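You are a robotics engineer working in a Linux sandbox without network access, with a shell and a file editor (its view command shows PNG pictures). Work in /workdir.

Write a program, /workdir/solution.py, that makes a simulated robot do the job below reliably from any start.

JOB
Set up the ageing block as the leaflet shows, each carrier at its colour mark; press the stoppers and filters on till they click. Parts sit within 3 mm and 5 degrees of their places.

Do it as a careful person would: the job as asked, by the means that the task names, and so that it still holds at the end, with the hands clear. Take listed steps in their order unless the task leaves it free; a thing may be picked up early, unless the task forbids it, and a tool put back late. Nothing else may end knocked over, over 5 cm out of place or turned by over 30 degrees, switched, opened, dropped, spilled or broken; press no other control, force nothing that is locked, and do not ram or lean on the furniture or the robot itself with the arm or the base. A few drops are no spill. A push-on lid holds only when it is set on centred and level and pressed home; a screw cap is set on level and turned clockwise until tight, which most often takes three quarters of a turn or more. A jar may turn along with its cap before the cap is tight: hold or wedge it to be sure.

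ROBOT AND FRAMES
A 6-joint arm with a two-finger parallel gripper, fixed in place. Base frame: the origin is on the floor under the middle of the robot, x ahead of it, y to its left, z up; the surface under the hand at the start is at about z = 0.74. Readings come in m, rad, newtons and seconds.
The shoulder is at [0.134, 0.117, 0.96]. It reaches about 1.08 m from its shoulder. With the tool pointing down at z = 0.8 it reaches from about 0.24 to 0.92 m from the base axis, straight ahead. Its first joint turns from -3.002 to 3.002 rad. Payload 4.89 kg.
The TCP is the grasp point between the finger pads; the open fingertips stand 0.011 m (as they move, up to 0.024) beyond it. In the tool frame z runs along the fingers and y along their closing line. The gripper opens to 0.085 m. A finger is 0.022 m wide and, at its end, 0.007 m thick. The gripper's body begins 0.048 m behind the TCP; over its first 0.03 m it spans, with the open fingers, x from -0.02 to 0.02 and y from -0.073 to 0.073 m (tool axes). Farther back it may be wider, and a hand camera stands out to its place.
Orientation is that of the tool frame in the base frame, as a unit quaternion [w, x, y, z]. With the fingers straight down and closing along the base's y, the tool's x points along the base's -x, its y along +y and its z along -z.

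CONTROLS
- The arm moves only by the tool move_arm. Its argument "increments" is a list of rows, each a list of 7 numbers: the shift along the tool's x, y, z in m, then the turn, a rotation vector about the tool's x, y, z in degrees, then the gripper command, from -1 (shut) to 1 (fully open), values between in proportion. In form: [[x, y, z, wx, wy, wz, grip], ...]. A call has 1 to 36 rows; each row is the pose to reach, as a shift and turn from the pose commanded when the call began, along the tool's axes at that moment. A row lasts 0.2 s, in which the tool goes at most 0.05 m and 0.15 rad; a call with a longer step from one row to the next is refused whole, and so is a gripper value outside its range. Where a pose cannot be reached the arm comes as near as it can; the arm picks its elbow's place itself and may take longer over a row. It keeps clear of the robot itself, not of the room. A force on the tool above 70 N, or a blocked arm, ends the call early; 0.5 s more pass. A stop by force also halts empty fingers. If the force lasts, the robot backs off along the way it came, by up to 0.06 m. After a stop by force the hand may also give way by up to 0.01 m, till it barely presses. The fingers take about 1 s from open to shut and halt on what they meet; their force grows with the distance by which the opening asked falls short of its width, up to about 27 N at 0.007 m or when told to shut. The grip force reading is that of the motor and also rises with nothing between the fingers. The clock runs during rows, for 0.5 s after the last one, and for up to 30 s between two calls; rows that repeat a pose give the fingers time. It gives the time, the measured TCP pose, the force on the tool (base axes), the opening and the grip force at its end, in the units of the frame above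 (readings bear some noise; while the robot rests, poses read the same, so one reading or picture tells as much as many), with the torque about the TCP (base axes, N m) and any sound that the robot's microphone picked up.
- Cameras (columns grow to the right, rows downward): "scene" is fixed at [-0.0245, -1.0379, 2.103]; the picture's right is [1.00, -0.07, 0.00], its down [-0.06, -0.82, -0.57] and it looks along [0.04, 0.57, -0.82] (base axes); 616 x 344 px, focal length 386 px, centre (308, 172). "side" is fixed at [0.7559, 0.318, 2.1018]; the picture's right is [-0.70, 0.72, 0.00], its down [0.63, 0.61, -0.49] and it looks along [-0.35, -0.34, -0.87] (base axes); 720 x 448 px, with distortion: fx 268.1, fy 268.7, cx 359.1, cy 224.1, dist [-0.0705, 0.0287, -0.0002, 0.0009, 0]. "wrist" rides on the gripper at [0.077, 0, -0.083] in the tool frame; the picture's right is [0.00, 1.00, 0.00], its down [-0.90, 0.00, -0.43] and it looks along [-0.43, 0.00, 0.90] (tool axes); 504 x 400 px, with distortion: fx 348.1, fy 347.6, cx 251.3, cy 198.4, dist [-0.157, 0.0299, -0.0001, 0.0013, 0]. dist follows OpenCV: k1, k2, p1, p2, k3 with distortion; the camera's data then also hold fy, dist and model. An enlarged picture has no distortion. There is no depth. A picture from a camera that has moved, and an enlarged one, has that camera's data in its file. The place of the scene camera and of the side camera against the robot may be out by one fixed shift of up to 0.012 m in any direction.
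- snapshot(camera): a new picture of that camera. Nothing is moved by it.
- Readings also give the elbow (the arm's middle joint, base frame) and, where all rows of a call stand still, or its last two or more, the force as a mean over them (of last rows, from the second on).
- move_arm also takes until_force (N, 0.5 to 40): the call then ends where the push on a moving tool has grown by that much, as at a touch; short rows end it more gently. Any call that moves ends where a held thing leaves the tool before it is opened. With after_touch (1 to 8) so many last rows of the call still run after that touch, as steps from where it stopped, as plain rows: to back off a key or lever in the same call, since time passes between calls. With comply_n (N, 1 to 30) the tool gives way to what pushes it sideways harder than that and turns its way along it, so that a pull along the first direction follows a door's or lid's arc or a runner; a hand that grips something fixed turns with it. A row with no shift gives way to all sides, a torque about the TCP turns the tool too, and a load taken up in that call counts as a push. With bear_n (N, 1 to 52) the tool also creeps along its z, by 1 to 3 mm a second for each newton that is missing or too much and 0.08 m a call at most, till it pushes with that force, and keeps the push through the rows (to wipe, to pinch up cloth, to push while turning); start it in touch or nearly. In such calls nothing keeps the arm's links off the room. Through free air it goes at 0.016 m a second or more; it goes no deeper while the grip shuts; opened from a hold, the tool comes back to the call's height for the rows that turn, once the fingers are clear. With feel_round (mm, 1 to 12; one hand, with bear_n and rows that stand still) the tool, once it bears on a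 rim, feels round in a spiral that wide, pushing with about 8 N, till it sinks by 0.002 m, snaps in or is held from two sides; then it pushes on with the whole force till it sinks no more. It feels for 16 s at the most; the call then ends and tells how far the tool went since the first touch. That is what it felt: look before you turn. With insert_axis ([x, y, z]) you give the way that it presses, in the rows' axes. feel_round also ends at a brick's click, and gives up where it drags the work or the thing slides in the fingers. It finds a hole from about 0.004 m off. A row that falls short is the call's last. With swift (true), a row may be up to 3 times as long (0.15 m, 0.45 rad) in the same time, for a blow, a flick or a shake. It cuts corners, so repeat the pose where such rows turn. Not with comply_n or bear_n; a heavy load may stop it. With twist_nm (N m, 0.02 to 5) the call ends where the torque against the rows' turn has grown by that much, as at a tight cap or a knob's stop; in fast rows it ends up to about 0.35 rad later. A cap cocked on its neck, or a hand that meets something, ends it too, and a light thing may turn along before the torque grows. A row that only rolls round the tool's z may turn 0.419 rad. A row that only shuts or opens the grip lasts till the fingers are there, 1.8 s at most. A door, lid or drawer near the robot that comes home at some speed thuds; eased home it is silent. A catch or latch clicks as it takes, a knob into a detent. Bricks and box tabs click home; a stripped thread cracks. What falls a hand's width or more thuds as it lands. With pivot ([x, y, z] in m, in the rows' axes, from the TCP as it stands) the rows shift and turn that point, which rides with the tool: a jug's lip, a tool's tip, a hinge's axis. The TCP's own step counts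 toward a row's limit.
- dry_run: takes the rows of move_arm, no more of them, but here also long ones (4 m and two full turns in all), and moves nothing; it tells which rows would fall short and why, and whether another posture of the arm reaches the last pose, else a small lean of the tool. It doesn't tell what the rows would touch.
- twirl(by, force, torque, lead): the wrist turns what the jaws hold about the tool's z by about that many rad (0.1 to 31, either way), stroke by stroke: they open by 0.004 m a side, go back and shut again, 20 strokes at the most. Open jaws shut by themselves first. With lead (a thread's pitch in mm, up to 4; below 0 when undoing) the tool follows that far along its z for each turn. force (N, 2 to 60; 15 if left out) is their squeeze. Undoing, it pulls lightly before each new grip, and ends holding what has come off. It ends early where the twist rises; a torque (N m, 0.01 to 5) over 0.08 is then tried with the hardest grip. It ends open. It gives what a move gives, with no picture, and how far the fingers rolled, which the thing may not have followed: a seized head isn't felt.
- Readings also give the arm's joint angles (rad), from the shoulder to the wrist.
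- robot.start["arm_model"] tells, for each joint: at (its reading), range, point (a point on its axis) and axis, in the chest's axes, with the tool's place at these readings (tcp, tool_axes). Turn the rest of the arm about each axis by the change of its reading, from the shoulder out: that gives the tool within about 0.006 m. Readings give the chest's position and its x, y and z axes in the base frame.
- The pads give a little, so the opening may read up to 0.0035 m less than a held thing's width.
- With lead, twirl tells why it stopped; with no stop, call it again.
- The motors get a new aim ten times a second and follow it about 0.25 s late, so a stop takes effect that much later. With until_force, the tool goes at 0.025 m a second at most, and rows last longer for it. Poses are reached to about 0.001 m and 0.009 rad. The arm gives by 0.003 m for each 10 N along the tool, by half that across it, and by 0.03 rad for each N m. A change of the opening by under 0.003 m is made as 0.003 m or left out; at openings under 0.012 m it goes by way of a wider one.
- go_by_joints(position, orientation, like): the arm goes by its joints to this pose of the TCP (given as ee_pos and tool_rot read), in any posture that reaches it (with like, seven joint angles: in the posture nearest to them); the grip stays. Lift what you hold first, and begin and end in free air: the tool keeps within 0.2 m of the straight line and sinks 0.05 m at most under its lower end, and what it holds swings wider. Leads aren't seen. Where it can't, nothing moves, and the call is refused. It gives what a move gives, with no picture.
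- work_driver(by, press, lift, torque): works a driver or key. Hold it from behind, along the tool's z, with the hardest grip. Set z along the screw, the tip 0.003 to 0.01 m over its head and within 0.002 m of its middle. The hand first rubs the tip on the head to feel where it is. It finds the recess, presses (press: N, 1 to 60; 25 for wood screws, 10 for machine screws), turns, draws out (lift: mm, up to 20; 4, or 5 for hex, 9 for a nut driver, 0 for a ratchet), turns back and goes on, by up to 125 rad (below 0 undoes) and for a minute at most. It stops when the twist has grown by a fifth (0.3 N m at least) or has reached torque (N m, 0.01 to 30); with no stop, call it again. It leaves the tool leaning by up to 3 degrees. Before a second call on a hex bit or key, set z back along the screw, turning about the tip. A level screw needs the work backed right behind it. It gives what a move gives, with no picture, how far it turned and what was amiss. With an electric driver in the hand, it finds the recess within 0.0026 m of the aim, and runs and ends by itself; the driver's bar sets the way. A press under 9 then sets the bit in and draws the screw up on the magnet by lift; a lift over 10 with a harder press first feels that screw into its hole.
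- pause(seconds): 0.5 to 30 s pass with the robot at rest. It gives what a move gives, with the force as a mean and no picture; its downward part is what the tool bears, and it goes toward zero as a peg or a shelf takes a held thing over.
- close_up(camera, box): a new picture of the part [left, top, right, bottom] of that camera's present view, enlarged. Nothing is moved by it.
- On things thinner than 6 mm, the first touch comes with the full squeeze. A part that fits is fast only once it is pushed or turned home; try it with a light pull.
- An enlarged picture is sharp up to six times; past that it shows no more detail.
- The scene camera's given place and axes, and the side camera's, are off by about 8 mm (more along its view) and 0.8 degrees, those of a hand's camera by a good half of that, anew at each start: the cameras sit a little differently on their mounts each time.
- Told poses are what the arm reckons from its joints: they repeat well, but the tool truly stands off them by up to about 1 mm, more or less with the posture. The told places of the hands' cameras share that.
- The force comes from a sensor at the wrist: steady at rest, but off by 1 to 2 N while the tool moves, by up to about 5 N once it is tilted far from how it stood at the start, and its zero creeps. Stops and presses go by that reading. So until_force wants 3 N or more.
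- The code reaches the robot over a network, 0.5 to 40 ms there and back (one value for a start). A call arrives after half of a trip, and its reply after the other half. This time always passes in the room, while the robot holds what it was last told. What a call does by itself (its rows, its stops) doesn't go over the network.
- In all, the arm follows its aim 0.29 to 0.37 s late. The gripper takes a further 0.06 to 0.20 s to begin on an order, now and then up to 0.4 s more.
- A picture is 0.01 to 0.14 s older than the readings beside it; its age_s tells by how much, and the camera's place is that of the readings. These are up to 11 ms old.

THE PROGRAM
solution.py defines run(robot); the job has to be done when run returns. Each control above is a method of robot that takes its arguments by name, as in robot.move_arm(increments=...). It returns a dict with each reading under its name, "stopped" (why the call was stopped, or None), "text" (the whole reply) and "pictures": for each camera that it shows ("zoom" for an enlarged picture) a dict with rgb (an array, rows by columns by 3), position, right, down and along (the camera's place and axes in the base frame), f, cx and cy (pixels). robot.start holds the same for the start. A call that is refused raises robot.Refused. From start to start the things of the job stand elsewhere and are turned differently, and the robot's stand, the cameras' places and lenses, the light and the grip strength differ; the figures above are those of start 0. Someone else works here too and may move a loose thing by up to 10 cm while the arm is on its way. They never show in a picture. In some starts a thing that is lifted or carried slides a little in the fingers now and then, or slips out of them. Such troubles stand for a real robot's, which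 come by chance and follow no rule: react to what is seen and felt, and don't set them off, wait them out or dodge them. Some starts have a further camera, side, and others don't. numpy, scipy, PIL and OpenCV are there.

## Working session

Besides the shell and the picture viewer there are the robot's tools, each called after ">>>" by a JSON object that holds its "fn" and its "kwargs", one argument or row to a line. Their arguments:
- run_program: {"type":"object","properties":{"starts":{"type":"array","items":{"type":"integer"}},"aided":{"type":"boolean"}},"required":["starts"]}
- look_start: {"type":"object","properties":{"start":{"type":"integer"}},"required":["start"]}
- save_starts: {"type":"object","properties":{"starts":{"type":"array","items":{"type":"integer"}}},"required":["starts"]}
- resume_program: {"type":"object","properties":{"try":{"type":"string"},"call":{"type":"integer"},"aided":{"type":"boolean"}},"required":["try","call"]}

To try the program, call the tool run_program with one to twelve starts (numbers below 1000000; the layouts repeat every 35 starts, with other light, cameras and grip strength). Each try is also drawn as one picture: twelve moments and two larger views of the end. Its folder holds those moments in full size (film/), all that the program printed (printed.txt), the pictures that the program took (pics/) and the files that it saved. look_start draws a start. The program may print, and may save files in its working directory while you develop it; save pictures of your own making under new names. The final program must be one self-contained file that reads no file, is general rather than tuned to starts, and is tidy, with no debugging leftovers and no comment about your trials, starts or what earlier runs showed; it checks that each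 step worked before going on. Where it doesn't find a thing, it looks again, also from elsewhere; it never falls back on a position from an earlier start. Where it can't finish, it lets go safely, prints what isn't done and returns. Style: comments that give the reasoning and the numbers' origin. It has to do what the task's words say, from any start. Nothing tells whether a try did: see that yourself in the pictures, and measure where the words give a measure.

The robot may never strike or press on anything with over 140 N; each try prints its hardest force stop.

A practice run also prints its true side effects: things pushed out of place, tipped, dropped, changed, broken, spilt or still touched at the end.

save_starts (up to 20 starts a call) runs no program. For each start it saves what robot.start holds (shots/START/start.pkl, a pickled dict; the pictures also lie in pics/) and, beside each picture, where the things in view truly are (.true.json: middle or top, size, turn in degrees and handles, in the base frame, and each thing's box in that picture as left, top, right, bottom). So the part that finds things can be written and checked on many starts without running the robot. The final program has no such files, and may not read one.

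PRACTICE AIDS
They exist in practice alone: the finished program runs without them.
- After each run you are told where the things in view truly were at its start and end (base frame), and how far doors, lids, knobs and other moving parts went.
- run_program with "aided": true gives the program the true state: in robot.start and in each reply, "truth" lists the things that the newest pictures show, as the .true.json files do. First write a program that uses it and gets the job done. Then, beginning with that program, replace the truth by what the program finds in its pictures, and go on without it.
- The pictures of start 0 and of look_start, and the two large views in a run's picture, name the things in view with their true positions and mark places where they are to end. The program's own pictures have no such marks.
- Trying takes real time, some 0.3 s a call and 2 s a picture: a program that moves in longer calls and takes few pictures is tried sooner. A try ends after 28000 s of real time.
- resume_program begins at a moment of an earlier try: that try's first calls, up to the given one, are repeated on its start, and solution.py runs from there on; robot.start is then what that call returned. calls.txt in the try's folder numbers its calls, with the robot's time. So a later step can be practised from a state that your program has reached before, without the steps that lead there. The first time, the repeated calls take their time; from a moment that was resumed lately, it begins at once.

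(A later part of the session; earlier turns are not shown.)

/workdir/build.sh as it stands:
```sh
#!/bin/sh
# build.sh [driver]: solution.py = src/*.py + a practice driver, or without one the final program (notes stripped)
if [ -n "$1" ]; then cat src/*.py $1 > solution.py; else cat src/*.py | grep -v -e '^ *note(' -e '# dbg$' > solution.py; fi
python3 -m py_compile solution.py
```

```bash
cd /workdir && cat src/j_find.py; cat drv/log.py; cat summ.py
```

```text
# ---------------------------------------------------------------- making out a part

# How much colour counts beside the edges in a match.
COLOUR_WEIGHT = 0.6


def sight_masks(world, part, pose, pictures):
    """For each picture, which points of a part's outline no other thing hides.

    A part that is still sought is itself among the clutter, which then doesn't count."""
    return {picture: world.in_sight(part.kind.outline(pose, picture.camera.at)[0], picture.camera.at, (part,),
                                    clutter=part.pose is not None) for picture in pictures}


def fit_part(world, part, pose, pictures, reaches=(0.003, 0.002, 0.001, 0.0006),
             leeway=(0.004, 0.004, 0.003, 0.1, 0.1, 0.1)):
    """The part's pose that fits the pictures best, and each picture's share of edges found."""
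    clear = sight_masks(world, part, pose, pictures)

    def outline(x, picture):
        points, tangents, seen = part.kind.outline(pose.nudged(x), picture.camera.at)
        return points, tangents, seen & clear[picture]

    x, _, shares = fit_outline(outline, leeway, pictures, reaches)
    return pose.nudged(x), shares


def tint(kind, colour):
    """From 0 to 1: how much a log colour, less that of the bench, looks like this kind of part."""
    def ramp(value, low, high):
        return np.clip((value - low) / (high - low), 0, 1)

    red, green, blue = np.moveaxis(colour, -1, 0)
    if kind is TUBE:
        # The glass is faintly teal.
        return (ramp(green - 0.6 * red - 0.4 * blue, 0.01, 0.06)
                * ramp(green - blue, -0.06, -0.01) * ramp(blue - red, -0.15, -0.05))
    if kind is FILTER:
        # Yellow.
        return ramp(np.minimum(red, green + 0.1) - blue, 0.1, 0.5)
    if kind is STOPPER:
        # Cream: light, and only a little yellow.
        return ramp(red + 2 * np.clip(red - blue, -0.1, 0.12), 0.1, 0.5) * ramp(red - blue, 0.5, 0.3)
    # A carrier has any strong colour, the steel thermometer none.
    return ramp(np.ptp(colour, axis=-1), 0.15, 0.5) * (kind is CARRIER)


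@functools.lru_cache(8)
def tints(world, kind, picture):
    # Strong light burns a stopper out to pure white.
    burnt = (picture.smooth().min(-1) > 245) & (kind is STOPPER)
    return np.maximum(tint(kind, np.log(picture.smooth() + 8) - world.bench_colour), burnt) * picture.open


def standing_out(world, kind, pose, picture, shifts=np.zeros((1, 3))):
    """For each shift of the pose, how much more of the kind's colour shows inside it than beside it."""
    inner, outer = (tints(world, kind, picture)[picture.index(picture.project(points + shifts[:, None]))].mean(1)
                    for points in kind.surround(pose, picture.camera.at))
    return inner - outer


def hue(world, pictures, points, skip=()):
    """The direction in which the colour at these points departs from grey."""
    colours = np.vstack([picture.colours(points[world.in_sight(points, picture.camera.at, skip, clutter=False)])
                         for picture in pictures])
    colours = np.log(colours + 8) - world.bench_colour
    colours -= colours.mean(1, keepdims=True)
    return unit((colours * norm(colours)[:, None]).sum(0))


def match(world, part, pose, pictures):
    """From 0 to about 1.2: how well the pictures' edges and colours follow the part at this pose."""
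    total, count, whole = 0.0, 0, 1
    for picture, clear in sight_masks(world, part, pose, pictures).items():
        points, tangents, seen = part.kind.outline(pose, picture.camera.at)
        whole = max(whole, seen.sum())
        seen = seen & clear & picture.shows(points)
        spread = round(max(0.0004 * picture.scale(pose.at), 0.7), 1)
        total, count = total + agreement(picture, points[seen], tangents[seen], spread).sum(), count + seen.sum()
    colour = np.mean([standing_out(world, part.kind, pose, picture) for picture in pictures])
    # A few points in sight prove nothing.
    return total / max(count, 0.6 * whole) + COLOUR_WEIGHT * colour


def stances(kind, place, floor, lying):
    """Poses in which a part may stand (or lie) with its axis over the place, each with shifts to try."""
    square = grid(span(-0.018, 0.018, 0.002), span(-0.018, 0.018, 0.002), (0.0,))
    for tilt, height in kind.rests + kind.leans:
        at = place + (floor + height) * UP
        if tilt % 180 == 0 and not lying:
            for yaw in np.radians(np.arange(0, 180, 15)) if kind is CARRIER else (0.0,):
                yield Pose(at, tilted(tilt, yaw)), square
        elif tilt % 180 and lying:
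            # A thermometer is spotted by its dial, a tube or a carrier anywhere along its length.
            mark, along = (kind.handles[0], 0.012) if kind is THERMOMETER else (0, max(0.8 * kind.half, 0.012))
            shifts = grid(span(-along, along, 0.003) - mark, span(-0.01, 0.01, 0.0025))
            for yaw in np.radians(np.arange(0, 360, 6 if kind.half > 0.02 else 15)):
                yield Pose(at, tilted(tilt, yaw)), shifts @ np.array([level(yaw), level(yaw + np.pi / 2)])


def rough_match(world, kind, pose, shifts, pictures):
    """The best of these shifts of the pose, by widened edges: (score, pose)."""
    total = np.zeros(len(shifts))
    for picture in pictures:
        points, tangents, seen = kind.outline(pose, picture.camera.at)
        points, tangents = points[seen][::2], tangents[seen][::2]
        _, normals = trace(picture, points, tangents)
        field = picture.edges(round(max(0.0012 * picture.scale(pose.at), 1.2)))
        along = ((normals[:, 0] - 1j * normals[:, 1]) ** 2).astype(np.complex64)
        total += (field[picture.index(picture.project(points + shifts[:, None]))] @ along).real / len(points)
        total += COLOUR_WEIGHT * standing_out(world, kind, pose, picture, shifts)
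    return total.max() / len(pictures), pose.shifted(shifts[total.argmax()])


def search_place(world, part, place, pictures):
    """The pose that suits a part best at this place: (match, pose)."""
    kind, found = part.kind, [(0.0, None)]
    for lying, floor in itertools.product((False, True), world.floors(place)):
        middle = place + (floor + (0.014 if lying else kind.half)) * UP
        ends = middle + np.outer((-1, 0, 1), 0 * UP if lying else kind.half * UP)
        merits = [(picture.shows(ends) & world.in_sight(ends + 0.01 * UP, picture.camera.at, (part,), False)).sum()
                  - norm(picture.camera.at - middle) for picture in pictures]
        views = [pictures[k] for k in np.argsort(merits)[::-1][:4] if merits[k] > 0]
        if not views:
            continue
        rough = [rough_match(world, kind, *stance, views[:3]) for stance in stances(kind, place, floor, lying)]
        tried = []
        for _, pose in sorted(rough, key=lambda pair: -pair[0]):
            if len(tried) < 3 and all(angle(pose.axis, other) > 25 for other in tried):
                tried.append(pose.axis)
                pose, _ = fit_part(world, part, pose, views, (0.003, 0.002, 0.001))
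                if not world.taken(part, pose):
                    found.append((match(world, part, pose, views), pose))
    return best_of(found)


def polish(world, part, pose, pictures):
    """Fits from several starts close by, since one rim is easily taken for the next: (match, pose)."""
    best = -1.0, pose
    steps = [Pose(0.004 * way @ pose.axes, np.eye(3)) for way in (0 * UP, pose.axis, -pose.axis, UP, -UP)]
    if part.kind is TUBE:
        # Only its band tells a tube's ends apart.
        steps.insert(1, Pose(np.zeros(3), turn([np.pi, 0, 0])))
    for step in steps:
        fitted, _ = fit_part(world, part, best[1] * step, pictures)
        best = best_of([best, (match(world, part, fitted, pictures), fitted)])
    return best


def place_of(kind, pose):
    """The place on the bench by which a part is sought: its middle, or a thermometer's dial."""
    return pose(kind.handles[0] * UP * (kind is THERMOMETER)) * (1, 1, 0)


def extent(kind, pose):
    """Points round a part, to frame it in a picture."""
    return pose(np.vstack([kind.rims[0][::3], kind.half * UP, -kind.half * UP]))


def apart(kind, one, other):
    """How far a part's ends are from each other at two poses."""
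    ends = np.outer((-1, 1), kind.half * UP)
    return norm(one(ends) - other(ends)).max()


def close_views(arm, part, pose, avoid=()):
    """Two enlarged pictures of a part at pose, from free directions that lie well apart.

    The directions in avoid (a list, which grows) have been tried already."""
    points = extent(part.kind, pose)[::4]
    views = arm.viewpoints(pose.at, (0.22, 0.27, 0.33, 0.40))
    if not views:
        raise Trouble(f"the camera can't get a view of the {part}")
    costs = []
    for tool, sight in views:
        line = pose.at + span(0.1, 0.9, 0.05)[:, None] * (tool(LENS) - pose.at)
        hidden = (1 - arm.world.in_sight(points, tool(LENS), (part,)).mean()
                  + 4 * (arm.world.clutter_gaps(line) < 0.01).mean())
        # Seen along its axis a part shows little of its tilt.
        end_on = max(abs(sight @ pose.axis) - 0.85, 0)
        stale = sum(max(1 - angle(sight, other) / 25, 0) for other in avoid)
        slant = abs(angle(sight, -UP) - 35) / 50
        costs.append(4 * hidden + 8 * end_on + stale + slant + 4 * norm(tool(LENS) - pose.at))
    pictures, sights = [], []
    for _ in range(2):
        alike = [sum(max(1 - angle(sight, other) / 45, 0) for other in sights) for _, sight in views]
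        efforts = [arm.effort(tool) for tool, _ in views]
        tool, sight = views[np.argmin(np.array(costs) + 4 * np.array(alike) + 0.3 * np.array(efforts))]
        arm.travel(tool)
        pictures.append(arm.world.strike_out(arm.close_up(extent(part.kind, pose), 0.015)))
        sights.append(sight)
    return pictures, sights


def inspect(arm, part):
    """Looks closely at where a part is thought to be. Its pose is then measured, or None."""
    world, kind, tried = arm.world, part.kind, []
    for _ in range(4):
        pose = part.pose
        pictures, sights = close_views(arm, part, pose, tried)
        tried += sights
        other = search_place(world, part, place_of(kind, pose), pictures)[1]
        part.score, part.pose = best_of([polish(world, part, start, pictures) for start in (pose, other) if start])
        note("inspect", part, part.score, part.pose.at, angle(part.pose.axis, UP), apart(kind, pose, part.pose))
        if part.certainty < 0.7 or world.taken(part, part.pose):
            break
        # A doubtful match, or a part that was partly out of the picture, gets another look.
        if part.certainty > 1 and apart(kind, pose, part.pose) < 0.015:
            if kind is CARRIER:
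                part.hue = hue(world, pictures, part.pose(kind.inner), (part,))
                # Its two faces look alike; its front is the one that faces as its board does.
                if part.pose.axes[:, 1] @ world.fixtures.get(CARRIER_BOARD, part.pose).axes[:, 1] < 0:
                    part.pose *= Pose(np.zeros(3), turn(np.pi * UP))
            return True
    part.pose = None
    return False


# ---------------------------------------------------------------- finding the parts

# With this certainty a find is taken to be beyond doubt.
CLEARLY = 1.15


def round_places(kind, chart, pictures, most):
    """Places where the pictures' edges form the rims on top of a standing stopper or filter."""
    rims = joined([circle((0, 0, 0), radius, 32) for _, radius in kind.circles[-2:]])
    found = [hit for floor in (BENCH, BENCH + BOARD)
             for hit in chart.scan(chart.edges(pictures, floor + 2 * kind.half), *rims, (0.0,), most)]
    return [at for _, at, _ in sorted(found, key=lambda hit: -hit[0])[:most]]


def raised_places(world, chart, most):
    """Small things that stand up to 0.035 m high in the stereo points and are not known yet."""
    cloud = world.cloud[world.gaps(world.cloud, within=0.01) > 0.005]
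    cells = np.round(chart.cells(cloud)).astype(int)
    inside = ((cells >= 0) & (cells < chart.shape)).all(1)
    low = cloud[:, 2] < world.floor(cloud) + 0.035
    maps = np.zeros((2, *chart.shape), np.float32)
    maps[(low[inside].astype(int), *cells[inside].T)] = 1
    size = 0.012 / chart.cell
    spots = cv2.GaussianBlur(maps[1], (0, 0), 0.6 * size) - cv2.GaussianBlur(maps[1] + 2 * maps[0], (0, 0), 2 * size)
    return chart.points(0, chart.peaks(spots, most))


def tinted_places(world, kind, chart, pictures, most):
    """Spots of the kind's colour."""
    colour, shown = chart.colours(pictures, BENCH + (0.045 if kind is CARRIER else 0.02))
    likeness = tint(kind, colour - world.bench_colour) * shown
    size = min(kind.radius, 0.014) / chart.cell
    spots = cv2.GaussianBlur(likeness, (0, 0), 0.6 * size) - cv2.GaussianBlur(likeness, (0, 0), 2 * size)
    return chart.points(0, chart.peaks(spots - 0.03, most))


def likely_places(world, kind, pictures, most):
    """Sets of places worth a search for this kind of part, the likeliest first."""
    chart = bench_chart(world)
    if kind is CARRIER and CARRIER_BOARD in world.fixtures:
        yield [world.fixtures[CARRIER_BOARD]((x, 0, 0)) * (1, 1, 0) for x in CARRIER_BOARD.holes[:3, 0]]
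    if kind in (STOPPER, FILTER):
        yield round_places(kind, chart, pictures, most // 2)
    if kind is not THERMOMETER:
        yield tinted_places(world, kind, chart, pictures, most)
    yield raised_places(world, chart, most)


def seek(arm, kind, pictures, thorough):
    """Searches the survey's pictures for the lost parts of a kind, and checks each find from close by.

    A lead or a print may narrowly pass for a part, so such a find gives way to a better one."""
    world, most, doubtful, tried = arm.world, 10 + 8 * thorough, [], []
    parts = [part for part in world.parts if part.kind is kind and not part.placed and part is not arm.held]

    def all_above(least):
        return all(part.certainty > least for part in parts)

    def check(pose):
        find, weakest = Part(kind, pose), min(parts, key=lambda part: part.certainty)
        if world.taken(find, pose) or any(apart(kind, pose, other) < 0.02 for other in tried):
            return
        tried.append(pose)
        world.parts.append(find)
        map_clutter(world, keep=False)
        with contextlib.suppress(*MISHAPS):
            if inspect(arm, find) and find.certainty > weakest.certainty:
                weakest.pose, weakest.hue, weakest.score = find.pose, find.hue, find.score
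        world.parts.remove(find)
        map_clutter(world)

    for place in itertools.chain.from_iterable(likely_places(world, kind, pictures, most)):
        if all_above(CLEARLY):
            return
        score, pose = search_place(world, Part(kind), place, pictures)
        # From afar a standing carrier scores lower than the other parts.
        if pose and score > kind.sure * (0.55 if kind is CARRIER and pose.axis[2] > 0.9 else 1.1):
            note("candidate", kind.name, score, pose.at)
            check(pose)
        elif score > 0.5 * kind.sure:
            doubtful.append((score, pose))
    for score, pose in sorted(doubtful, key=lambda pair: -pair[0])[:most]:
        if not all_above(CLEARLY if thorough else 0):
            note("doubtful", kind.name, score, pose.at)
            check(pose)


def look_round(arm, thorough=0):
    """Surveys the bench anew and finds what is lost; each step of thorough looks from elsewhere and at more."""
    world = arm.world
    # Shut fingers would hide the middle of each picture.
    arm.set_fingers(OPEN)
    rows = survey(arm, bearing(world.fixtures[BLOCK].at), (0, 16, -16)[thorough % 3])
    pictures = rows[0] + rows[1]
    block, _ = scan_fixture(BLOCK, bench_chart(world), pictures, np.radians(np.arange(0, 360, 3)))
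    block, shares = fit_fixture(BLOCK, block, pictures)
    # The close views of the calibration are better, unless the block has been moved since.
    if shares.max() > 0.5 and norm(block(BLOCK.points) - world.fixtures[BLOCK](BLOCK.points)).max() > 0.003:
        world.move_block(block)
    world.bench_colour = bench_colour(world, pictures)
    find_boards(world, pictures)
    world.cloud = stereo_cloud(rows)
    for picture in pictures:
        world.strike_out(picture)
    for part in world.loose():
        views = [picture for picture in pictures if picture.shows(extent(part.kind, part.pose)).mean() > 0.8]
        if views and match(world, part, part.pose, views) < 0.45 * part.kind.sure:
            note("gone", part, match(world, part, part.pose, views))
            part.pose = None
    map_clutter(world)
    # The plainest kinds come first; each find makes the search for the rest easier.
    for kind in (CARRIER, FILTER, STOPPER, TUBE, THERMOMETER):
        seek(arm, kind, pictures, thorough)
    return pictures


import os, time, sys
_LOG = open("log.txt", "w"); _N = [0]; _R = [None]; _T0 = time.time()
np.set_printoptions(precision=3, suppress=True, linewidth=200)
import pickle
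def note(*a, picture=None, curves=(), keep=None, truth=None):
    tag = ""
    if keep is not None:
        pickle.dump(dict(rgb=picture.rgb, f=picture.f, centre=picture.centre, cam=(picture.camera.at, picture.camera.axes), open=np.packbits(picture.open),
                         tool=(keep.pose.at, keep.pose.axes), hold=(keep.hold.at, keep.hold.axes), opening=keep.opening, width=keep.grip.width, kind=keep.held.kind.name), open(f"n{_N[0] + 1:03d}.pkl", "wb"))
    if truth is not None and "truth" in _R[0].robot.start:
        T = [t for t in _R[0].robot.snapshot(camera="wrist")["truth"] if t["name"] == "specimen carrier" and norm(np.array(t["centre"]) - truth.at) < 0.02]
        a += ("TRUE", [round((t["yaw"] - np.degrees(np.arctan2(truth.axes[1, 0], truth.axes[0, 0])) + 90) % 180 - 90, 1) for t in T])
    if picture is not None:
        _N[0] += 1; tag = f"[n{_N[0]:03d}]"
        im = picture.rgb[:, :, ::-1].copy(); im[~picture.open] = im[~picture.open] * 0.7
        for p, _, seen in curves:
            for u in picture.project(p[seen]):
                if np.abs(u).max() < 3000: cv2.circle(im, (int(u[0] * 8), int(u[1] * 8)), 8, (0, 0, 255), -1, cv2.LINE_AA, 3)
        cv2.putText(im, f"{tag} {a[0]}", (3, 16), 0, .55, (0, 255, 255)); cv2.imwrite(f"n{_N[0]:03d}.jpg", im)
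    print(f"{_R[0].reading['time']:.0f}", *[f"{v:.4g}" if isinstance(v, (float, np.floating)) else v for v in a], tag, file=_LOG, flush=True)
_init = Arm.__init__
def _arm(s, *a): _init(s, *a); _R[0] = s
Arm.__init__ = _arm
_rows = Arm.rows
def _logged(s, poses, rest=1, **o):
    r = _rows(s, poses, rest, **o)
    if s.reading.get("heard") or (r and "until_force" not in o): note("!!", s.reading.get("heard"), r, s.pose.at, s.opening)
    return r
Arm.rows = _logged
_ti = Trouble.__init__
def _trouble(s, m): _ti(s, m); note("TROUBLE", m)
Trouble.__init__ = _trouble
_run = run
def run(robot):
    _run(robot); import resource; note("end", time.time() - _T0, resource.getrusage(0).ru_maxrss // 1024)
import sys,re,glob,numpy as np
# summ.py run [start]: anomalies in the logs
def nums(s): return [float(x) for x in re.findall(r'-?\d+\.?\d*(?:e-?\d+)?',re.sub(r'\[n\d+\]|np.float\d+','',s))]
for d in sorted(glob.glob(f'runs/{int(sys.argv[1]):03d}_start{sys.argv[2] if len(sys.argv)>2 else "*"}'),key=lambda d:int(d.split('start')[1])):
    print('==',d); tw=[]
    for l in open(d+'/log.txt'):
        w=l.split(); 
        if len(w)<2 or not w[0].isdigit(): continue
        k=w[1]; n=nums(l)[1:]; show=False
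        if k in('TROUBLE','rim','felt','blocked','nudge','gone','block','doubtful','set','aside'): show=True
        if k=='!!' and 'snap' not in l: show=True
        if k=='held': show=n[0]<.5 or np.linalg.norm(n[1:4])>1.5 or np.linalg.norm(n[4:7])>3
        if k=='taken': show=n[0]<.45 or np.linalg.norm(n[1:4])>2.5
        if k=='hover': show=n[0]<.4 or n[1]>.002
        if k=='target': show=n[0]<.5 or np.linalg.norm(n[1:4])>2
        if k=='sits': show=np.mean(n[:2])<.5 or np.linalg.norm(n[2:5])>2.2 or n[5]>2.5
        if k=='inspect': show=n[0]<{'thermometer':.42,'tube':.75,'carrier':.7,'stopper':.78,'filter':.93}[w[2]]
        if k=='plan': show=n[0]>5
        if k=='push': show=n[0]>22 or (n[0]>6 and n[0]<15)
        if k=='twist': tw.append(f"{n[0]:.1f}"+(f"/{n[-1]:.0f}" if 'TRUE' in l and '[]' not in l else '')); show=n[1]<.42
        if k=='end': print('  twists',' '.join(tw),'real',round(n[0]),'MB',n[1:])
        if show: print(' ',re.sub(r'\s+',' ',l.replace('np.float64','').replace('; the commanded pose is now the measured one',''))[:150])
```

```bash
cd /workdir && ./build.sh drv/log.py && cp -r src src_run054
```

```text
(no output)
```

>>> {"fn": "run_program", "kwargs": {
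  "starts": [5270,5272,5273,5274,5276,5277,5279,5281]
}}

```text
start 5270: the program ran to its end; ended at 1102 s after 544 calls; force stops 0; side effects: none; picture: runs/054_start5270/film.png
truly, at the start (base frame, m): ageing block middle [0.762, -0.171, 0.768], turned -173.0 degrees; ageing tube middle [0.651, 0.186, 0.795], turned 122.0 degrees; specimen carrier middle [0.816, -0.384, 0.823], turned -91.0 degrees; ageing tube middle [0.853, 0.006, 0.795], turned 8.0 degrees; specimen carrier middle [0.814, -0.454, 0.823], turned -91.0 degrees; ageing tube middle [0.726, 0.077, 0.803], turned 2.0 degrees; specimen carrier middle [0.817, -0.314, 0.823], turned -91.0 degrees; dial thermometer middle [0.657, -0.389, 0.753], turned 86.0 degrees; bored stopper middle [0.641, 0.087, 0.754], turned -102.0 degrees; air filter middle [0.647, -0.324, 0.752], turned -169.0 degrees; bored stopper middle [0.745, 0.217, 0.762], turned 33.0 degrees; air filter middle [0.941, -0.436, 0.752], turned -136.0 degrees; bored stopper middle [0.892, 0.145, 0.754], turned -100.0 degrees; air filter middle [0.771, -0.495, 0.76], turned 32.0 degrees; tube board middle [0.77, 0.162, 0.759], turned -90.0 degrees
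truly, at the end (base frame, m): ageing block middle [0.762, -0.171, 0.768], turned -173.0 degrees; ageing tube middle [0.785, -0.168, 0.807], turned 88.0 degrees; specimen carrier middle [0.845, -0.161, 0.831], turned -173.0 degrees; ageing tube middle [0.845, -0.161, 0.807], turned -5.0 degrees; specimen carrier middle [0.784, -0.168, 0.831], turned -174.0 degrees; ageing tube middle [0.725, -0.175, 0.807], turned -30.0 degrees; specimen carrier middle [0.725, -0.176, 0.831], turned -174.0 degrees; dial thermometer middle [0.674, -0.182, 0.795], turned -159.0 degrees; bored stopper middle [0.785, -0.168, 0.862], turned -120.0 degrees; air filter middle [0.845, -0.161, 0.906], turned -148.0 degrees; bored stopper middle [0.845, -0.161, 0.862], turned 0.0 degrees; air filter middle [0.725, -0.176, 0.906], turned -129.0 degrees; bored stopper middle [0.725, -0.175, 0.862], turned -137.0 degrees; air filter middle [0.784, -0.168, 0.906], turned 54.0 degrees; tube board middle [0.77, 0.162, 0.759], turned -90.0 degrees
truly, parts that move: brown kit box right lid wing turns from 90 (shut) to 0 (open) degrees: 0 at the start, 0 to 0 on the way, 0 at the end; brown kit box lid flap turns from 90 (shut) to 0 (open) degrees: 0 at the start, 0 to 0 on the way, 0 at the end
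All is set up.

start 5272: the program ran to its end; ended at 1168 s after 553 calls; force stops 0; side effects: none; picture: runs/054_start5272/film.png
truly, at the start (base frame, m): ageing block middle [0.843, -0.164, 0.768], turned 87.0 degrees; ageing tube middle [0.88, 0.186, 0.795], turned 35.0 degrees; specimen carrier middle [0.815, -0.417, 0.823], turned -90.0 degrees; ageing tube middle [0.9, 0.065, 0.795], turned -41.0 degrees; specimen carrier middle [0.815, -0.487, 0.823], turned -90.0 degrees; ageing tube middle [0.642, 0.105, 0.795], turned -32.0 degrees; specimen carrier middle [0.815, -0.347, 0.823], turned -90.0 degrees; dial thermometer middle [0.92, -0.46, 0.749], turned 4.0 degrees; bored stopper middle [0.721, -0.067, 0.754], turned 120.0 degrees; air filter middle [0.638, -0.485, 0.752], turned 59.0 degrees; bored stopper middle [0.735, -0.139, 0.754], turned 158.0 degrees; air filter middle [0.819, -0.593, 0.752], turned 127.0 degrees; bored stopper middle [0.662, -0.13, 0.754], turned -167.0 degrees; air filter middle [0.872, -0.34, 0.752], turned 67.0 degrees
truly, at the end (base frame, m): ageing block middle [0.843, -0.164, 0.768], turned 87.0 degrees; ageing tube middle [0.845, -0.125, 0.807], turned 18.0 degrees; specimen carrier middle [0.839, -0.245, 0.831], turned 87.0 degrees; ageing tube middle [0.839, -0.246, 0.807], turned -65.0 degrees; specimen carrier middle [0.843, -0.186, 0.831], turned 87.0 degrees; ageing tube middle [0.843, -0.186, 0.807], turned -51.0 degrees; specimen carrier middle [0.846, -0.126, 0.831], turned 86.0 degrees; dial thermometer middle [0.849, -0.074, 0.796], turned 51.0 degrees; bored stopper middle [0.845, -0.125, 0.862], turned 116.0 degrees; air filter middle [0.839, -0.245, 0.906], turned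 86.0 degrees; bored stopper middle [0.839, -0.246, 0.862], turned 155.0 degrees; air filter middle [0.846, -0.126, 0.906], turned 154.0 degrees; bored stopper middle [0.843, -0.186, 0.862], turned -164.0 degrees; air filter middle [0.843, -0.186, 0.906], turned 70.0 degrees
truly, parts that move: brown kit box right lid wing turns from 90 (shut) to 0 (open) degrees: 0 at the start, 0 to 0 on the way, 0 at the end; brown kit box lid turns from 90 (shut) to 0 (open) degrees: 0 at the start, 0 to 0 on the way, 0 at the end; brown kit box lid flap turns from 90 (shut) to 0 (open) degrees: 0 at the start, 0 to 0 on the way, 0 at the end
All is set up.

start 5273: the program ran to its end; ended at 1075 s after 548 calls; force stops 0; side effects: none; picture: runs/054_start5273/film.png
truly, at the start (base frame, m): ageing block middle [0.665, -0.315, 0.768], turned -128.0 degrees; ageing tube middle [0.688, -0.093, 0.803], turned -118.0 degrees; specimen carrier middle [0.423, -0.457, 0.823], turned -144.0 degrees; ageing tube middle [0.868, -0.218, 0.795], turned 64.0 degrees; specimen carrier middle [0.366, -0.497, 0.823], turned -144.0 degrees; ageing tube middle [0.821, 0.005, 0.803], turned -19.0 degrees; specimen carrier middle [0.48, -0.416, 0.823], turned -144.0 degrees; dial thermometer middle [0.375, -0.367, 0.757], turned -9.0 degrees; bored stopper middle [0.709, -0.008, 0.754], turned 175.0 degrees; air filter middle [0.421, -0.744, 0.752], turned 145.0 degrees; bored stopper middle [0.591, -0.183, 0.754], turned -180.0 degrees; air filter middle [0.471, -0.638, 0.752], turned 57.0 degrees; bored stopper middle [0.506, -0.301, 0.754], turned 28.0 degrees; air filter middle [0.565, -0.48, 0.752], turned 59.0 degrees; tube board middle [0.8, -0.076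, 0.759], turned -135.0 degrees
truly, at the end (base frame, m): ageing block middle [0.665, -0.315, 0.768], turned -128.0 degrees; ageing tube middle [0.679, -0.298, 0.807], turned -134.0 degrees; specimen carrier middle [0.717, -0.251, 0.831], turned -127.0 degrees; ageing tube middle [0.716, -0.251, 0.807], turned 56.0 degrees; specimen carrier middle [0.679, -0.298, 0.831], turned -129.0 degrees; ageing tube middle [0.64, -0.345, 0.807], turned -54.0 degrees; specimen carrier middle [0.641, -0.345, 0.831], turned -128.0 degrees; dial thermometer middle [0.609, -0.386, 0.796], turned 55.0 degrees; bored stopper middle [0.716, -0.251, 0.862], turned 156.0 degrees; air filter middle [0.679, -0.298, 0.906], turned -178.0 degrees; bored stopper middle [0.679, -0.298, 0.862], turned 165.0 degrees; air filter middle [0.717, -0.251, 0.906], turned 93.0 degrees; bored stopper middle [0.64, -0.345, 0.862], turned 30.0 degrees; air filter middle [0.641, -0.345, 0.906], turned 74.0 degrees; tube board middle [0.8, -0.076, 0.759], turned -135.0 degrees
truly, parts that move: brown kit box right lid wing turns from 90 (shut) to 0 (open) degrees: 0 at the start, 0 to 0 on the way, 0 at the end; brown kit box lid flap turns from 90 (shut) to 0 (open) degrees: 0 at the start, 0 to 0 on the way, 0 at the end
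All is set up.

start 5274: the program ran to its end; ended at 1142 s after 560 calls; force stops 0; side effects: none; picture: runs/054_start5274/film.png
truly, at the start (base frame, m): ageing block middle [0.76, -0.203, 0.768], turned -53.0 degrees; ageing tube middle [0.689, -0.007, 0.803], turned 97.0 degrees; specimen carrier middle [0.765, -0.467, 0.823], turned -90.0 degrees; ageing tube middle [0.592, -0.033, 0.795], turned 89.0 degrees; specimen carrier middle [0.765, -0.537, 0.823], turned -90.0 degrees; ageing tube middle [0.719, 0.057, 0.803], turned -30.0 degrees; specimen carrier middle [0.765, -0.397, 0.823], turned -90.0 degrees; dial thermometer middle [0.872, -0.51, 0.749], turned 114.0 degrees; bored stopper middle [0.741, 0.132, 0.762], turned -177.0 degrees; air filter middle [0.768, -0.682, 0.752], turned -16.0 degrees; bored stopper middle [0.615, 0.057, 0.754], turned -42.0 degrees; air filter middle [0.601, -0.638, 0.752], turned 12.0 degrees; bored stopper middle [0.586, 0.147, 0.754], turned -165.0 degrees; air filter middle [0.695, -0.377, 0.76], turned 64.0 degrees; carrier board middle [0.72, -0.497, 0.759], turned -90.0 degrees
truly, at the end (base frame, m): ageing block middle [0.76, -0.203, 0.768], turned -53.0 degrees; ageing tube middle [0.747, -0.186, 0.807], turned 91.0 degrees; specimen carrier middle [0.711, -0.137, 0.831], turned -54.0 degrees; ageing tube middle [0.782, -0.233, 0.807], turned 74.0 degrees; specimen carrier middle [0.748, -0.186, 0.831], turned -52.0 degrees; ageing tube middle [0.711, -0.138, 0.807], turned -48.0 degrees; specimen carrier middle [0.782, -0.233, 0.831], turned -53.0 degrees; dial thermometer middle [0.814, -0.274, 0.796], turned 97.0 degrees; bored stopper middle [0.711, -0.138, 0.862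], turned 161.0 degrees; air filter middle [0.782, -0.233, 0.906], turned 6.0 degrees; bored stopper middle [0.747, -0.186, 0.862], turned -47.0 degrees; air filter middle [0.711, -0.137, 0.906], turned 47.0 degrees; bored stopper middle [0.782, -0.233, 0.862], turned 171.0 degrees; air filter middle [0.747, -0.186, 0.906], turned 79.0 degrees; carrier board middle [0.72, -0.497, 0.759], turned -90.0 degrees
truly, parts that move: brown kit box lid turns from 90 (shut) to 0 (open) degrees: 0 at the start, 0 to 0 on the way, 0 at the end; brown kit box lid flap turns from 90 (shut) to 0 (open) degrees: 0 at the start, 0 to 0 on the way, 0 at the end; brown kit box right lid wing turns from 90 (shut) to 0 (open) degrees: 0 at the start, 0 to 0 on the way, 0 at the end
All is set up.

start 5276: the program ran to its end; ended at 1250 s after 598 calls; force stops 0; side effects: none; picture: runs/054_start5276/film.png
truly, at the start (base frame, m): ageing block middle [0.702, -0.243, 0.768], turned -90.0 degrees; ageing tube middle [0.669, -0.052, 0.803], turned 114.0 degrees; specimen carrier middle [0.757, -0.538, 0.823], turned -89.0 degrees; ageing tube middle [0.543, 0.076, 0.795], turned 35.0 degrees; specimen carrier middle [0.758, -0.608, 0.823], turned -89.0 degrees; ageing tube middle [0.546, -0.135, 0.795], turned 13.0 degrees; specimen carrier middle [0.757, -0.468, 0.823], turned -89.0 degrees; dial thermometer middle [0.7, -0.444, 0.753], turned -17.0 degrees; bored stopper middle [0.531, -0.05, 0.754], turned -169.0 degrees; air filter middle [0.548, -0.469, 0.752], turned -47.0 degrees; bored stopper middle [0.58, -0.267, 0.754], turned 24.0 degrees; air filter middle [0.638, -0.588, 0.76], turned 76.0 degrees; bored stopper middle [0.815, -0.012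, 0.754], turned 12.0 degrees; air filter middle [0.693, -0.583, 0.76], turned 151.0 degrees
truly, at the end (base frame, m): ageing block middle [0.702, -0.243, 0.768], turned -90.0 degrees; ageing tube middle [0.703, -0.281, 0.807], turned 96.0 degrees; specimen carrier middle [0.703, -0.159, 0.831], turned -90.0 degrees; ageing tube middle [0.703, -0.159, 0.807], turned 14.0 degrees; specimen carrier middle [0.702, -0.22, 0.831], turned -89.0 degrees; ageing tube middle [0.701, -0.22, 0.807], turned 18.0 degrees; specimen carrier middle [0.704, -0.28, 0.831], turned -90.0 degrees; dial thermometer middle [0.703, -0.332, 0.796], turned -108.0 degrees; bored stopper middle [0.703, -0.159, 0.862], turned 178.0 degrees; air filter middle [0.704, -0.281, 0.906], turned -31.0 degrees; bored stopper middle [0.701, -0.22, 0.862], turned 38.0 degrees; air filter middle [0.702, -0.22, 0.906], turned 99.0 degrees; bored stopper middle [0.703, -0.281, 0.862], turned -8.0 degrees; air filter middle [0.703, -0.159, 0.906], turned -178.0 degrees
truly, parts that move: brown kit box left lid wing turns from 90 (shut) to 0 (open) degrees: 0 at the start, 0 to 0 on the way, 0 at the end; brown kit box lid turns from 90 (shut) to 0 (open) degrees: 0 at the start, 0 to 0 on the way, 0 at the end; brown kit box lid flap turns from 90 (shut) to 0 (open) degrees: 0 at the start, 0 to 0 on the way, 0 at the end; brown kit box right lid wing turns from 90 (shut) to 0 (open) degrees: 0 at the start, 0 to 0 on the way, 0 at the end
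carrier for bore 1: the arm was stopped on its way (stopped in row 9: the held thing left the tool; the commanded pose is now the measured one)
All is set up.

start 5277: the program ran to its end; ended at 1093 s after 532 calls; force stops 0; side effects: none; picture: runs/054_start5277/film.png
truly, at the start (base frame, m): ageing block middle [0.255, 0.828, 0.768], turned -51.0 degrees; ageing tube middle [0.087, 0.924, 0.803], turned 89.0 degrees; specimen carrier middle [0.412, 0.6, 0.823], turned -45.0 degrees; ageing tube middle [0.038, 0.767, 0.795], turned -153.0 degrees; specimen carrier middle [0.461, 0.55, 0.823], turned -45.0 degrees; ageing tube middle [0.081, 0.694, 0.795], turned 106.0 degrees; specimen carrier middle [0.362, 0.649, 0.823], turned -45.0 degrees; dial thermometer middle [0.521, 0.62, 0.749], turned -167.0 degrees; bored stopper middle [-0.037, 0.955, 0.762], turned 49.0 degrees; air filter middle [0.648, 0.529, 0.752], turned -162.0 degrees; bored stopper middle [-0.103, 0.877, 0.754], turned 95.0 degrees; air filter middle [0.246, 0.516, 0.752], turned -22.0 degrees; bored stopper middle [0.146, 0.768, 0.754], turned -87.0 degrees; air filter middle [0.305, 0.603, 0.76], turned 128.0 degrees; carrier board middle [0.401, 0.547, 0.759], turned -45.0 degrees; blue plug middle [0.5, 0.357, 0.746], turned 46.0 degrees
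truly, at the end (base frame, m): ageing block middle [0.255, 0.828, 0.768], turned -51.0 degrees; ageing tube middle [0.279, 0.799, 0.807], turned 76.0 degrees; specimen carrier middle [0.204, 0.891, 0.831], turned -51.0 degrees; ageing tube middle [0.203, 0.891, 0.807], turned -159.0 degrees; specimen carrier middle [0.241, 0.846, 0.831], turned -51.0 degrees; ageing tube middle [0.241, 0.846, 0.807], turned 115.0 degrees; specimen carrier middle [0.278, 0.799, 0.831], turned -51.0 degrees; dial thermometer middle [0.311, 0.758, 0.796], turned 157.0 degrees; bored stopper middle [0.279, 0.799, 0.862], turned -54.0 degrees; air filter middle [0.204, 0.891, 0.906], turned -123.0 degrees; bored stopper middle [0.241, 0.846, 0.862], turned 93.0 degrees; air filter middle [0.241, 0.846, 0.906], turned -6.0 degrees; bored stopper middle [0.203, 0.891, 0.862], turned -88.0 degrees; air filter middle [0.278, 0.798, 0.906], turned 138.0 degrees; carrier board middle [0.401, 0.547, 0.759], turned -45.0 degrees; blue plug middle [0.5, 0.357, 0.746], turned 46.0 degrees
truly, parts that move: brown kit box lid flap turns from 90 (shut) to 0 (open) degrees: 0 at the start, 0 to 0 on the way, 0 at the end
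All is set up.

start 5279: the program ran to its end; ended at 1039 s after 522 calls; force stops 0; side effects: none; picture: runs/054_start5279/film.png
truly, at the start (base frame, m): ageing block middle [0.791, -0.161, 0.768], turned -96.0 degrees; ageing tube middle [0.844, 0.071, 0.795], turned -84.0 degrees; specimen carrier middle [0.765, -0.417, 0.823], turned -90.0 degrees; ageing tube middle [0.604, -0.111, 0.795], turned 71.0 degrees; specimen carrier middle [0.765, -0.487, 0.823], turned -90.0 degrees; ageing tube middle [0.664, -0.05, 0.795], turned -172.0 degrees; specimen carrier middle [0.765, -0.347, 0.823], turned -90.0 degrees; dial thermometer middle [0.62, -0.585, 0.753], turned -64.0 degrees; bored stopper middle [0.671, -0.113, 0.754], turned 133.0 degrees; air filter middle [0.771, -0.655, 0.752], turned 19.0 degrees; bored stopper middle [0.606, -0.174, 0.754], turned 81.0 degrees; air filter middle [0.907, -0.467, 0.752], turned 60.0 degrees; bored stopper middle [0.682, -0.245, 0.754], turned 12.0 degrees; air filter middle [0.847, -0.394, 0.752], turned -41.0 degrees; brown kit box right lid wing middle [0.632, 0.377, 0.741], turned to 0.0 degrees (shut 90.0, open 0.0); brown kit box lid flap middle [0.74, 0.277, 0.741], turned to 0.0 degrees (shut 90.0, open 0.0)
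truly, at the end (base frame, m): ageing block middle [0.791, -0.161, 0.768], turned -96.0 degrees; ageing tube middle [0.787, -0.199, 0.807], turned -114.0 degrees; specimen carrier middle [0.799, -0.08, 0.831], turned -95.0 degrees; ageing tube middle [0.793, -0.139, 0.807], turned 73.0 degrees; specimen carrier middle [0.793, -0.139, 0.831], turned -95.0 degrees; ageing tube middle [0.799, -0.079, 0.807], turned -171.0 degrees; specimen carrier middle [0.787, -0.199, 0.831], turned -96.0 degrees; dial thermometer middle [0.783, -0.25, 0.796], turned -14.0 degrees; bored stopper middle [0.799, -0.079, 0.862], turned 136.0 degrees; air filter middle [0.793, -0.139, 0.906], turned 45.0 degrees; bored stopper middle [0.793, -0.139, 0.862], turned 92.0 degrees; air filter middle [0.787, -0.199, 0.906], turned 70.0 degrees; bored stopper middle [0.787, -0.199, 0.862], turned 21.0 degrees; air filter middle [0.799, -0.08, 0.906], turned -24.0 degrees; brown kit box right lid wing middle [0.632, 0.377, 0.741], turned to 0.0 degrees (shut 90.0, open 0.0); brown kit box lid flap middle [0.74, 0.277, 0.741], turned to 0.0 degrees (shut 90.0, open 0.0)
truly, parts that move: brown kit box right lid wing turns from 90 (shut) to 0 (open) degrees: 0 at the start, 0 to 0 on the way, 0 at the end; brown kit box lid flap turns from 90 (shut) to 0 (open) degrees: 0 at the start, 0 to 0 on the way, 0 at the end; brown kit box lid turns from 90 (shut) to 0 (open) degrees: 0 at the start, 0 to 0 on the way, 0 at the end
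All is set up.

start 5281: the program ran to its end; ended at 1173 s after 598 calls; force stops 0; side effects: none; picture: runs/054_start5281/film.png
truly, at the start (base frame, m): ageing block middle [0.714, -0.114, 0.768], turned -164.0 degrees; ageing tube middle [0.672, 0.062, 0.803], turned -85.0 degrees; specimen carrier middle [0.745, -0.392, 0.823], turned -93.0 degrees; ageing tube middle [0.825, 0.107, 0.795], turned 147.0 degrees; specimen carrier middle [0.741, -0.462, 0.823], turned -93.0 degrees; ageing tube middle [0.765, 0.042, 0.803], turned -90.0 degrees; specimen carrier middle [0.749, -0.322, 0.823], turned -93.0 degrees; dial thermometer middle [0.945, -0.478, 0.749], turned 18.0 degrees; bored stopper middle [0.599, 0.076, 0.754], turned -32.0 degrees; air filter middle [0.846, -0.379, 0.752], turned -110.0 degrees; bored stopper middle [0.832, 0.027, 0.754], turned -52.0 degrees; air filter middle [0.75, -0.607, 0.752], turned 105.0 degrees; bored stopper middle [0.704, 0.136, 0.762], turned -106.0 degrees; air filter middle [0.63, -0.39, 0.76], turned 153.0 degrees
truly, at the end (base frame, m): ageing block middle [0.714, -0.114, 0.768], turned -164.0 degrees; ageing tube middle [0.736, -0.108, 0.807], turned -99.0 degrees; specimen carrier middle [0.794, -0.093, 0.831], turned -164.0 degrees; ageing tube middle [0.678, -0.124, 0.807], turned 124.0 degrees; specimen carrier middle [0.737, -0.109, 0.831], turned -164.0 degrees; ageing tube middle [0.794, -0.092, 0.807], turned -99.0 degrees; specimen carrier middle [0.678, -0.124, 0.831], turned -164.0 degrees; dial thermometer middle [0.629, -0.14, 0.796], turned -1.0 degrees; bored stopper middle [0.736, -0.108, 0.862], turned -45.0 degrees; air filter middle [0.737, -0.109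, 0.906], turned -100.0 degrees; bored stopper middle [0.794, -0.092, 0.862], turned -58.0 degrees; air filter middle [0.678, -0.124, 0.906], turned 135.0 degrees; bored stopper middle [0.678, -0.124, 0.862], turned -141.0 degrees; air filter middle [0.794, -0.093, 0.906], turned -175.0 degrees
truly, parts that move: brown kit box lid turns from 90 (shut) to 0 (open) degrees: 0 at the start, 0 to 0 on the way, 0 at the end; brown kit box right lid wing turns from 90 (shut) to 0 (open) degrees: 0 at the start, 0 to 0 on the way, 0 at the end; brown kit box lid flap turns from 90 (shut) to 0 (open) degrees: 0 at the start, 0 to 0 on the way, 0 at the end
stopper for bore 2: the stopper is no longer where it was
All is set up.
```

```bash
cd /workdir && python3 summ.py 54 | grep -v doubtful | cut -c1-170
```

```text
== runs/054_start5270
  173 inspect carrier 0.5498 [ 0.768 -0.836 0.745] 90.28 0.004956 
  180 inspect carrier 0.4525 [ 0.765 -0.837 0.748] 93.79 0.01315 
  348 held thermometer 0.8287 [-1.519 -1.464 -0.509] [-0.119 -0.73 0.04 ] first 0.8287 other 0.8293 [n003] 
  373 sits thermometer [0.911 0.897] [ 0.77 -1.121 0.27 ] 2.622 [n005] 
  567 held carrier 0.8616 [ 0.839 -1.583 -1.005] [-0.035 0.475 0.073] first 0.8616 other 0.8619 [n023] 
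  688 held carrier 0.8719 [-0.582 -1.78 0.311] [-0.238 0.317 0.526] first 0.8719 other 0.8619 [n035] 
  881 held stopper 0.8554 [ 2.012 -0.303 -1.409] [ 0.007 1.566 -0.021] first 0.8081 other 0.8554 [n055] 
  twists 0.4 -0.1 0.7 0.3 -0.6 -9.5 -0.6 0.6 -0.5 -0.6 real 888 MB [333.0]
== runs/054_start5272
  303 plan thermometer 7.282 False 6.241 22.96 16.5 
  327 set down thermometer [0.477 0.09 1.129] stopped in row 6: the force on the tool changed by as much as was asked; the commanded pose now lies on th
  370 held thermometer 0.87 [ 0.753 -1.348 0.536] [-0.053 0.974 0.163] first 0.87 other 0.8595 [n005] 
  395 sits thermometer [0.79 0.93] [ 0.418 -0.943 -0.777] 2.676 [n007] 
  541 held tube 0.7061 [-3.534 0.038 3.955] [ 0.195 2.333 -0.435] first 0.687 other 0.7061 [n020] 
  611 held carrier 0.844 [ 1.38 -1.445 0.371] [ 0.05 0.462 -0.402] first 0.844 other 0.8441 [n026] 
  680 held carrier 0.7666 [ 1.462 -1.323 0.323] [0.16 0.135 0.1 ] first 0.7666 other 0.7813 [n032] 
  747 held carrier 0.803 [ 0.752 -1.275 1.849] [-0.043 0.164 -0.223] first 0.803 other 0.809 [n038] 
  1126 taken filter 0.3828 [-0.239 -1.266 0.093] [ 0.041 -0.003 -0.048] [0.003 0. ] [n076] 
  twists -0.2 0.7 -0.3 -0.3 0.5 -0.3 0.3 0.5 -0.4 real 879 MB [333.0]
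== runs/054_start5273
  284 plan thermometer 6.402 False 4.254 1.501 1.5 
  318 set down thermometer [0.3 0.002 1.499] stopped in row 5: the force on the tool changed by as much as was asked; the commanded pose now lies on the
  360 held thermometer 0.9234 [ 0.25 1.913 -0.873] [-0.09 1.267 0.205] first 0.9234 other 0.9102 [n005] 
  384 sits thermometer [0.847 0.972] [-0.527 -0.928 -0.577] 2.933 [n007] 
  509 held tube 0.7872 [-3.443 -0.278 4.341] [-0.157 2.559 0.376] first 0.7485 other 0.7872 [n020] 
  twists 0.7 -0.4 0.1 1.2 -0.7 -0.1 1.3 -0.4 0.3 real 856 MB [338.0]
== runs/054_start5274
  296 plan thermometer 7.043 False 5.362 17.87 9 
  328 set down thermometer [-0.04 0.146 1.505] stopped in row 6: the force on the tool changed by as much as was asked; the commanded pose now lies on t
  369 held thermometer 0.9402 [-0.431 2.422 -0.73 ] [ 0.046 0.099 -0.032] first 0.9402 other 0.9385 [n005] 
  638 held carrier 0.8317 [-0.03 0.663 -2.296] [0.059 0.371 0.095] first 0.8317 other 0.823 [n031] 
  twists 0.2 1.7 -0.4 0.5 7.2 0.9 0.2 -1.3 1.1 0.1 real 862 MB [335.0]
== runs/054_start5276
  337 held thermometer 0.8987 [ 0.986 -0.928 -0.847] [-0.076 1.714 1.001] first 0.8987 other 0.9021 [n003] 
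  365 sits thermometer [0.938 0.809] [ 1.727 3.231 -0.161] 2.722 [n005] 
  447 held tube 0.7522 [ 0.381 -0.009 3.246] [-0.473 -0.127 -0.051] first 0.5574 other 0.7522 [n013] 
  547 !! thud stopped in row 9: the held thing left the tool [ 0.736 -0.413 1.118] 0 
  547 TROUBLE the arm was stopped on its way (stopped in row 9: the held thing left the tool) 
  614 inspect carrier 0.6517 [ 0.587 -0.957 0.748] 94.68 0.1728 
  624 inspect carrier 0.5474 [ 0.582 -0.997 0.746] 91.53 0.19 
  631 inspect carrier 0.4848 [ 0.586 -0.966 0.748] 90.59 0.1811 
  679 held carrier 0.8572 [ 0.624 0.271 -1.282] [-0.207 0.329 6.957] first 0.8572 other 0.8501 [n025] 
  twists -0.0 0.7 4.8 0.0 -0.2 0.7 0.1 -0.3 0.6 0.2 real 1014 MB [340.0]
== runs/054_start5277
  294 plan thermometer 6.172 True 2.95 25.54 60 
  532 held carrier 0.8461 [-0.232 0.039 -2.044] [0.195 0.362 0.176] first 0.8461 other 0.8311 [n023] 
  661 held carrier 0.8689 [ 0.297 -0.062 -1.766] [0.056 0.165 0.319] first 0.8689 other 0.8685 [n035] 
  802 held stopper 0.8398 [ 2.239 -0.117 -1.995] [-0.017 3.325 0.034] first 0.7807 other 0.8398 [n050] 
  twists -0.2 -0.5 -0.1 -0.1 17.1 0.0 0.6 -0.2 0.2 0.8 real 892 MB [331.0]
== runs/054_start5279
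  310 held thermometer 0.9367 [-0.266 0.803 -1.314] [-0.133 0.526 0.232] first 0.9367 other 0.9357 [n003] 
  644 held carrier 0.8738 [-0.352 0.067 1.078] [-0.052 -0.01 3.999] first 0.8738 other 0.8639 [n035] 
  twists 0.0 0.3 0.2 0.1 0.3 -0.0 0.2 0.4 0.1 real 833 MB [333.0]
== runs/054_start5281
  301 plan thermometer 8.472 False inf 52.97 9 
  337 set down thermometer [ 0.284 -0.535 1.515] stopped in row 6: the force on the tool changed by as much as was asked; the commanded pose now lies on
  384 held thermometer 0.9428 [ 0.901 -0.846 1.431] [ 0.137 0.327 -0.098] first 0.9428 other 0.9386 [n005] 
  407 sits thermometer [0.951 0.951] [-0.008 -0.007 -0.255] 3.162 [n007] 
  588 held carrier 0.7681 [-0.713 -1.052 -1.57 ] [ 0.218 -0.063 0.108] first 0.7681 other 0.7889 [n025] 
  705 held carrier 0.8555 [-0.983 -0.252 -1.701] [ 0.138 -0.307 -0.985] first 0.8555 other 0.8538 [n037] 
  817 hover stopper [0.033] 0.0001183 True [n048] 
  817 TROUBLE the stopper is no longer where it was 
  830 inspect stopper 0.01254 [0.704 0.122 0.766] 64.19 0.02645 
  919 held stopper 0.9024 [ 1.385 -0.094 -1.521] [ 0.001 1.961 -0. ] first 0.8821 other 0.9024 [n053] 
  1085 held filter 0.7877 [0.459 0.193 3.201] [-0.101 0.52 0.016] first 0.7877 other 0.7837 [n071] 
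  twists -0.2 -0.1 0.4 -0.1 0.0 0.2 -0.2 0.7 -0.0 real 960 MB [381.0]
```

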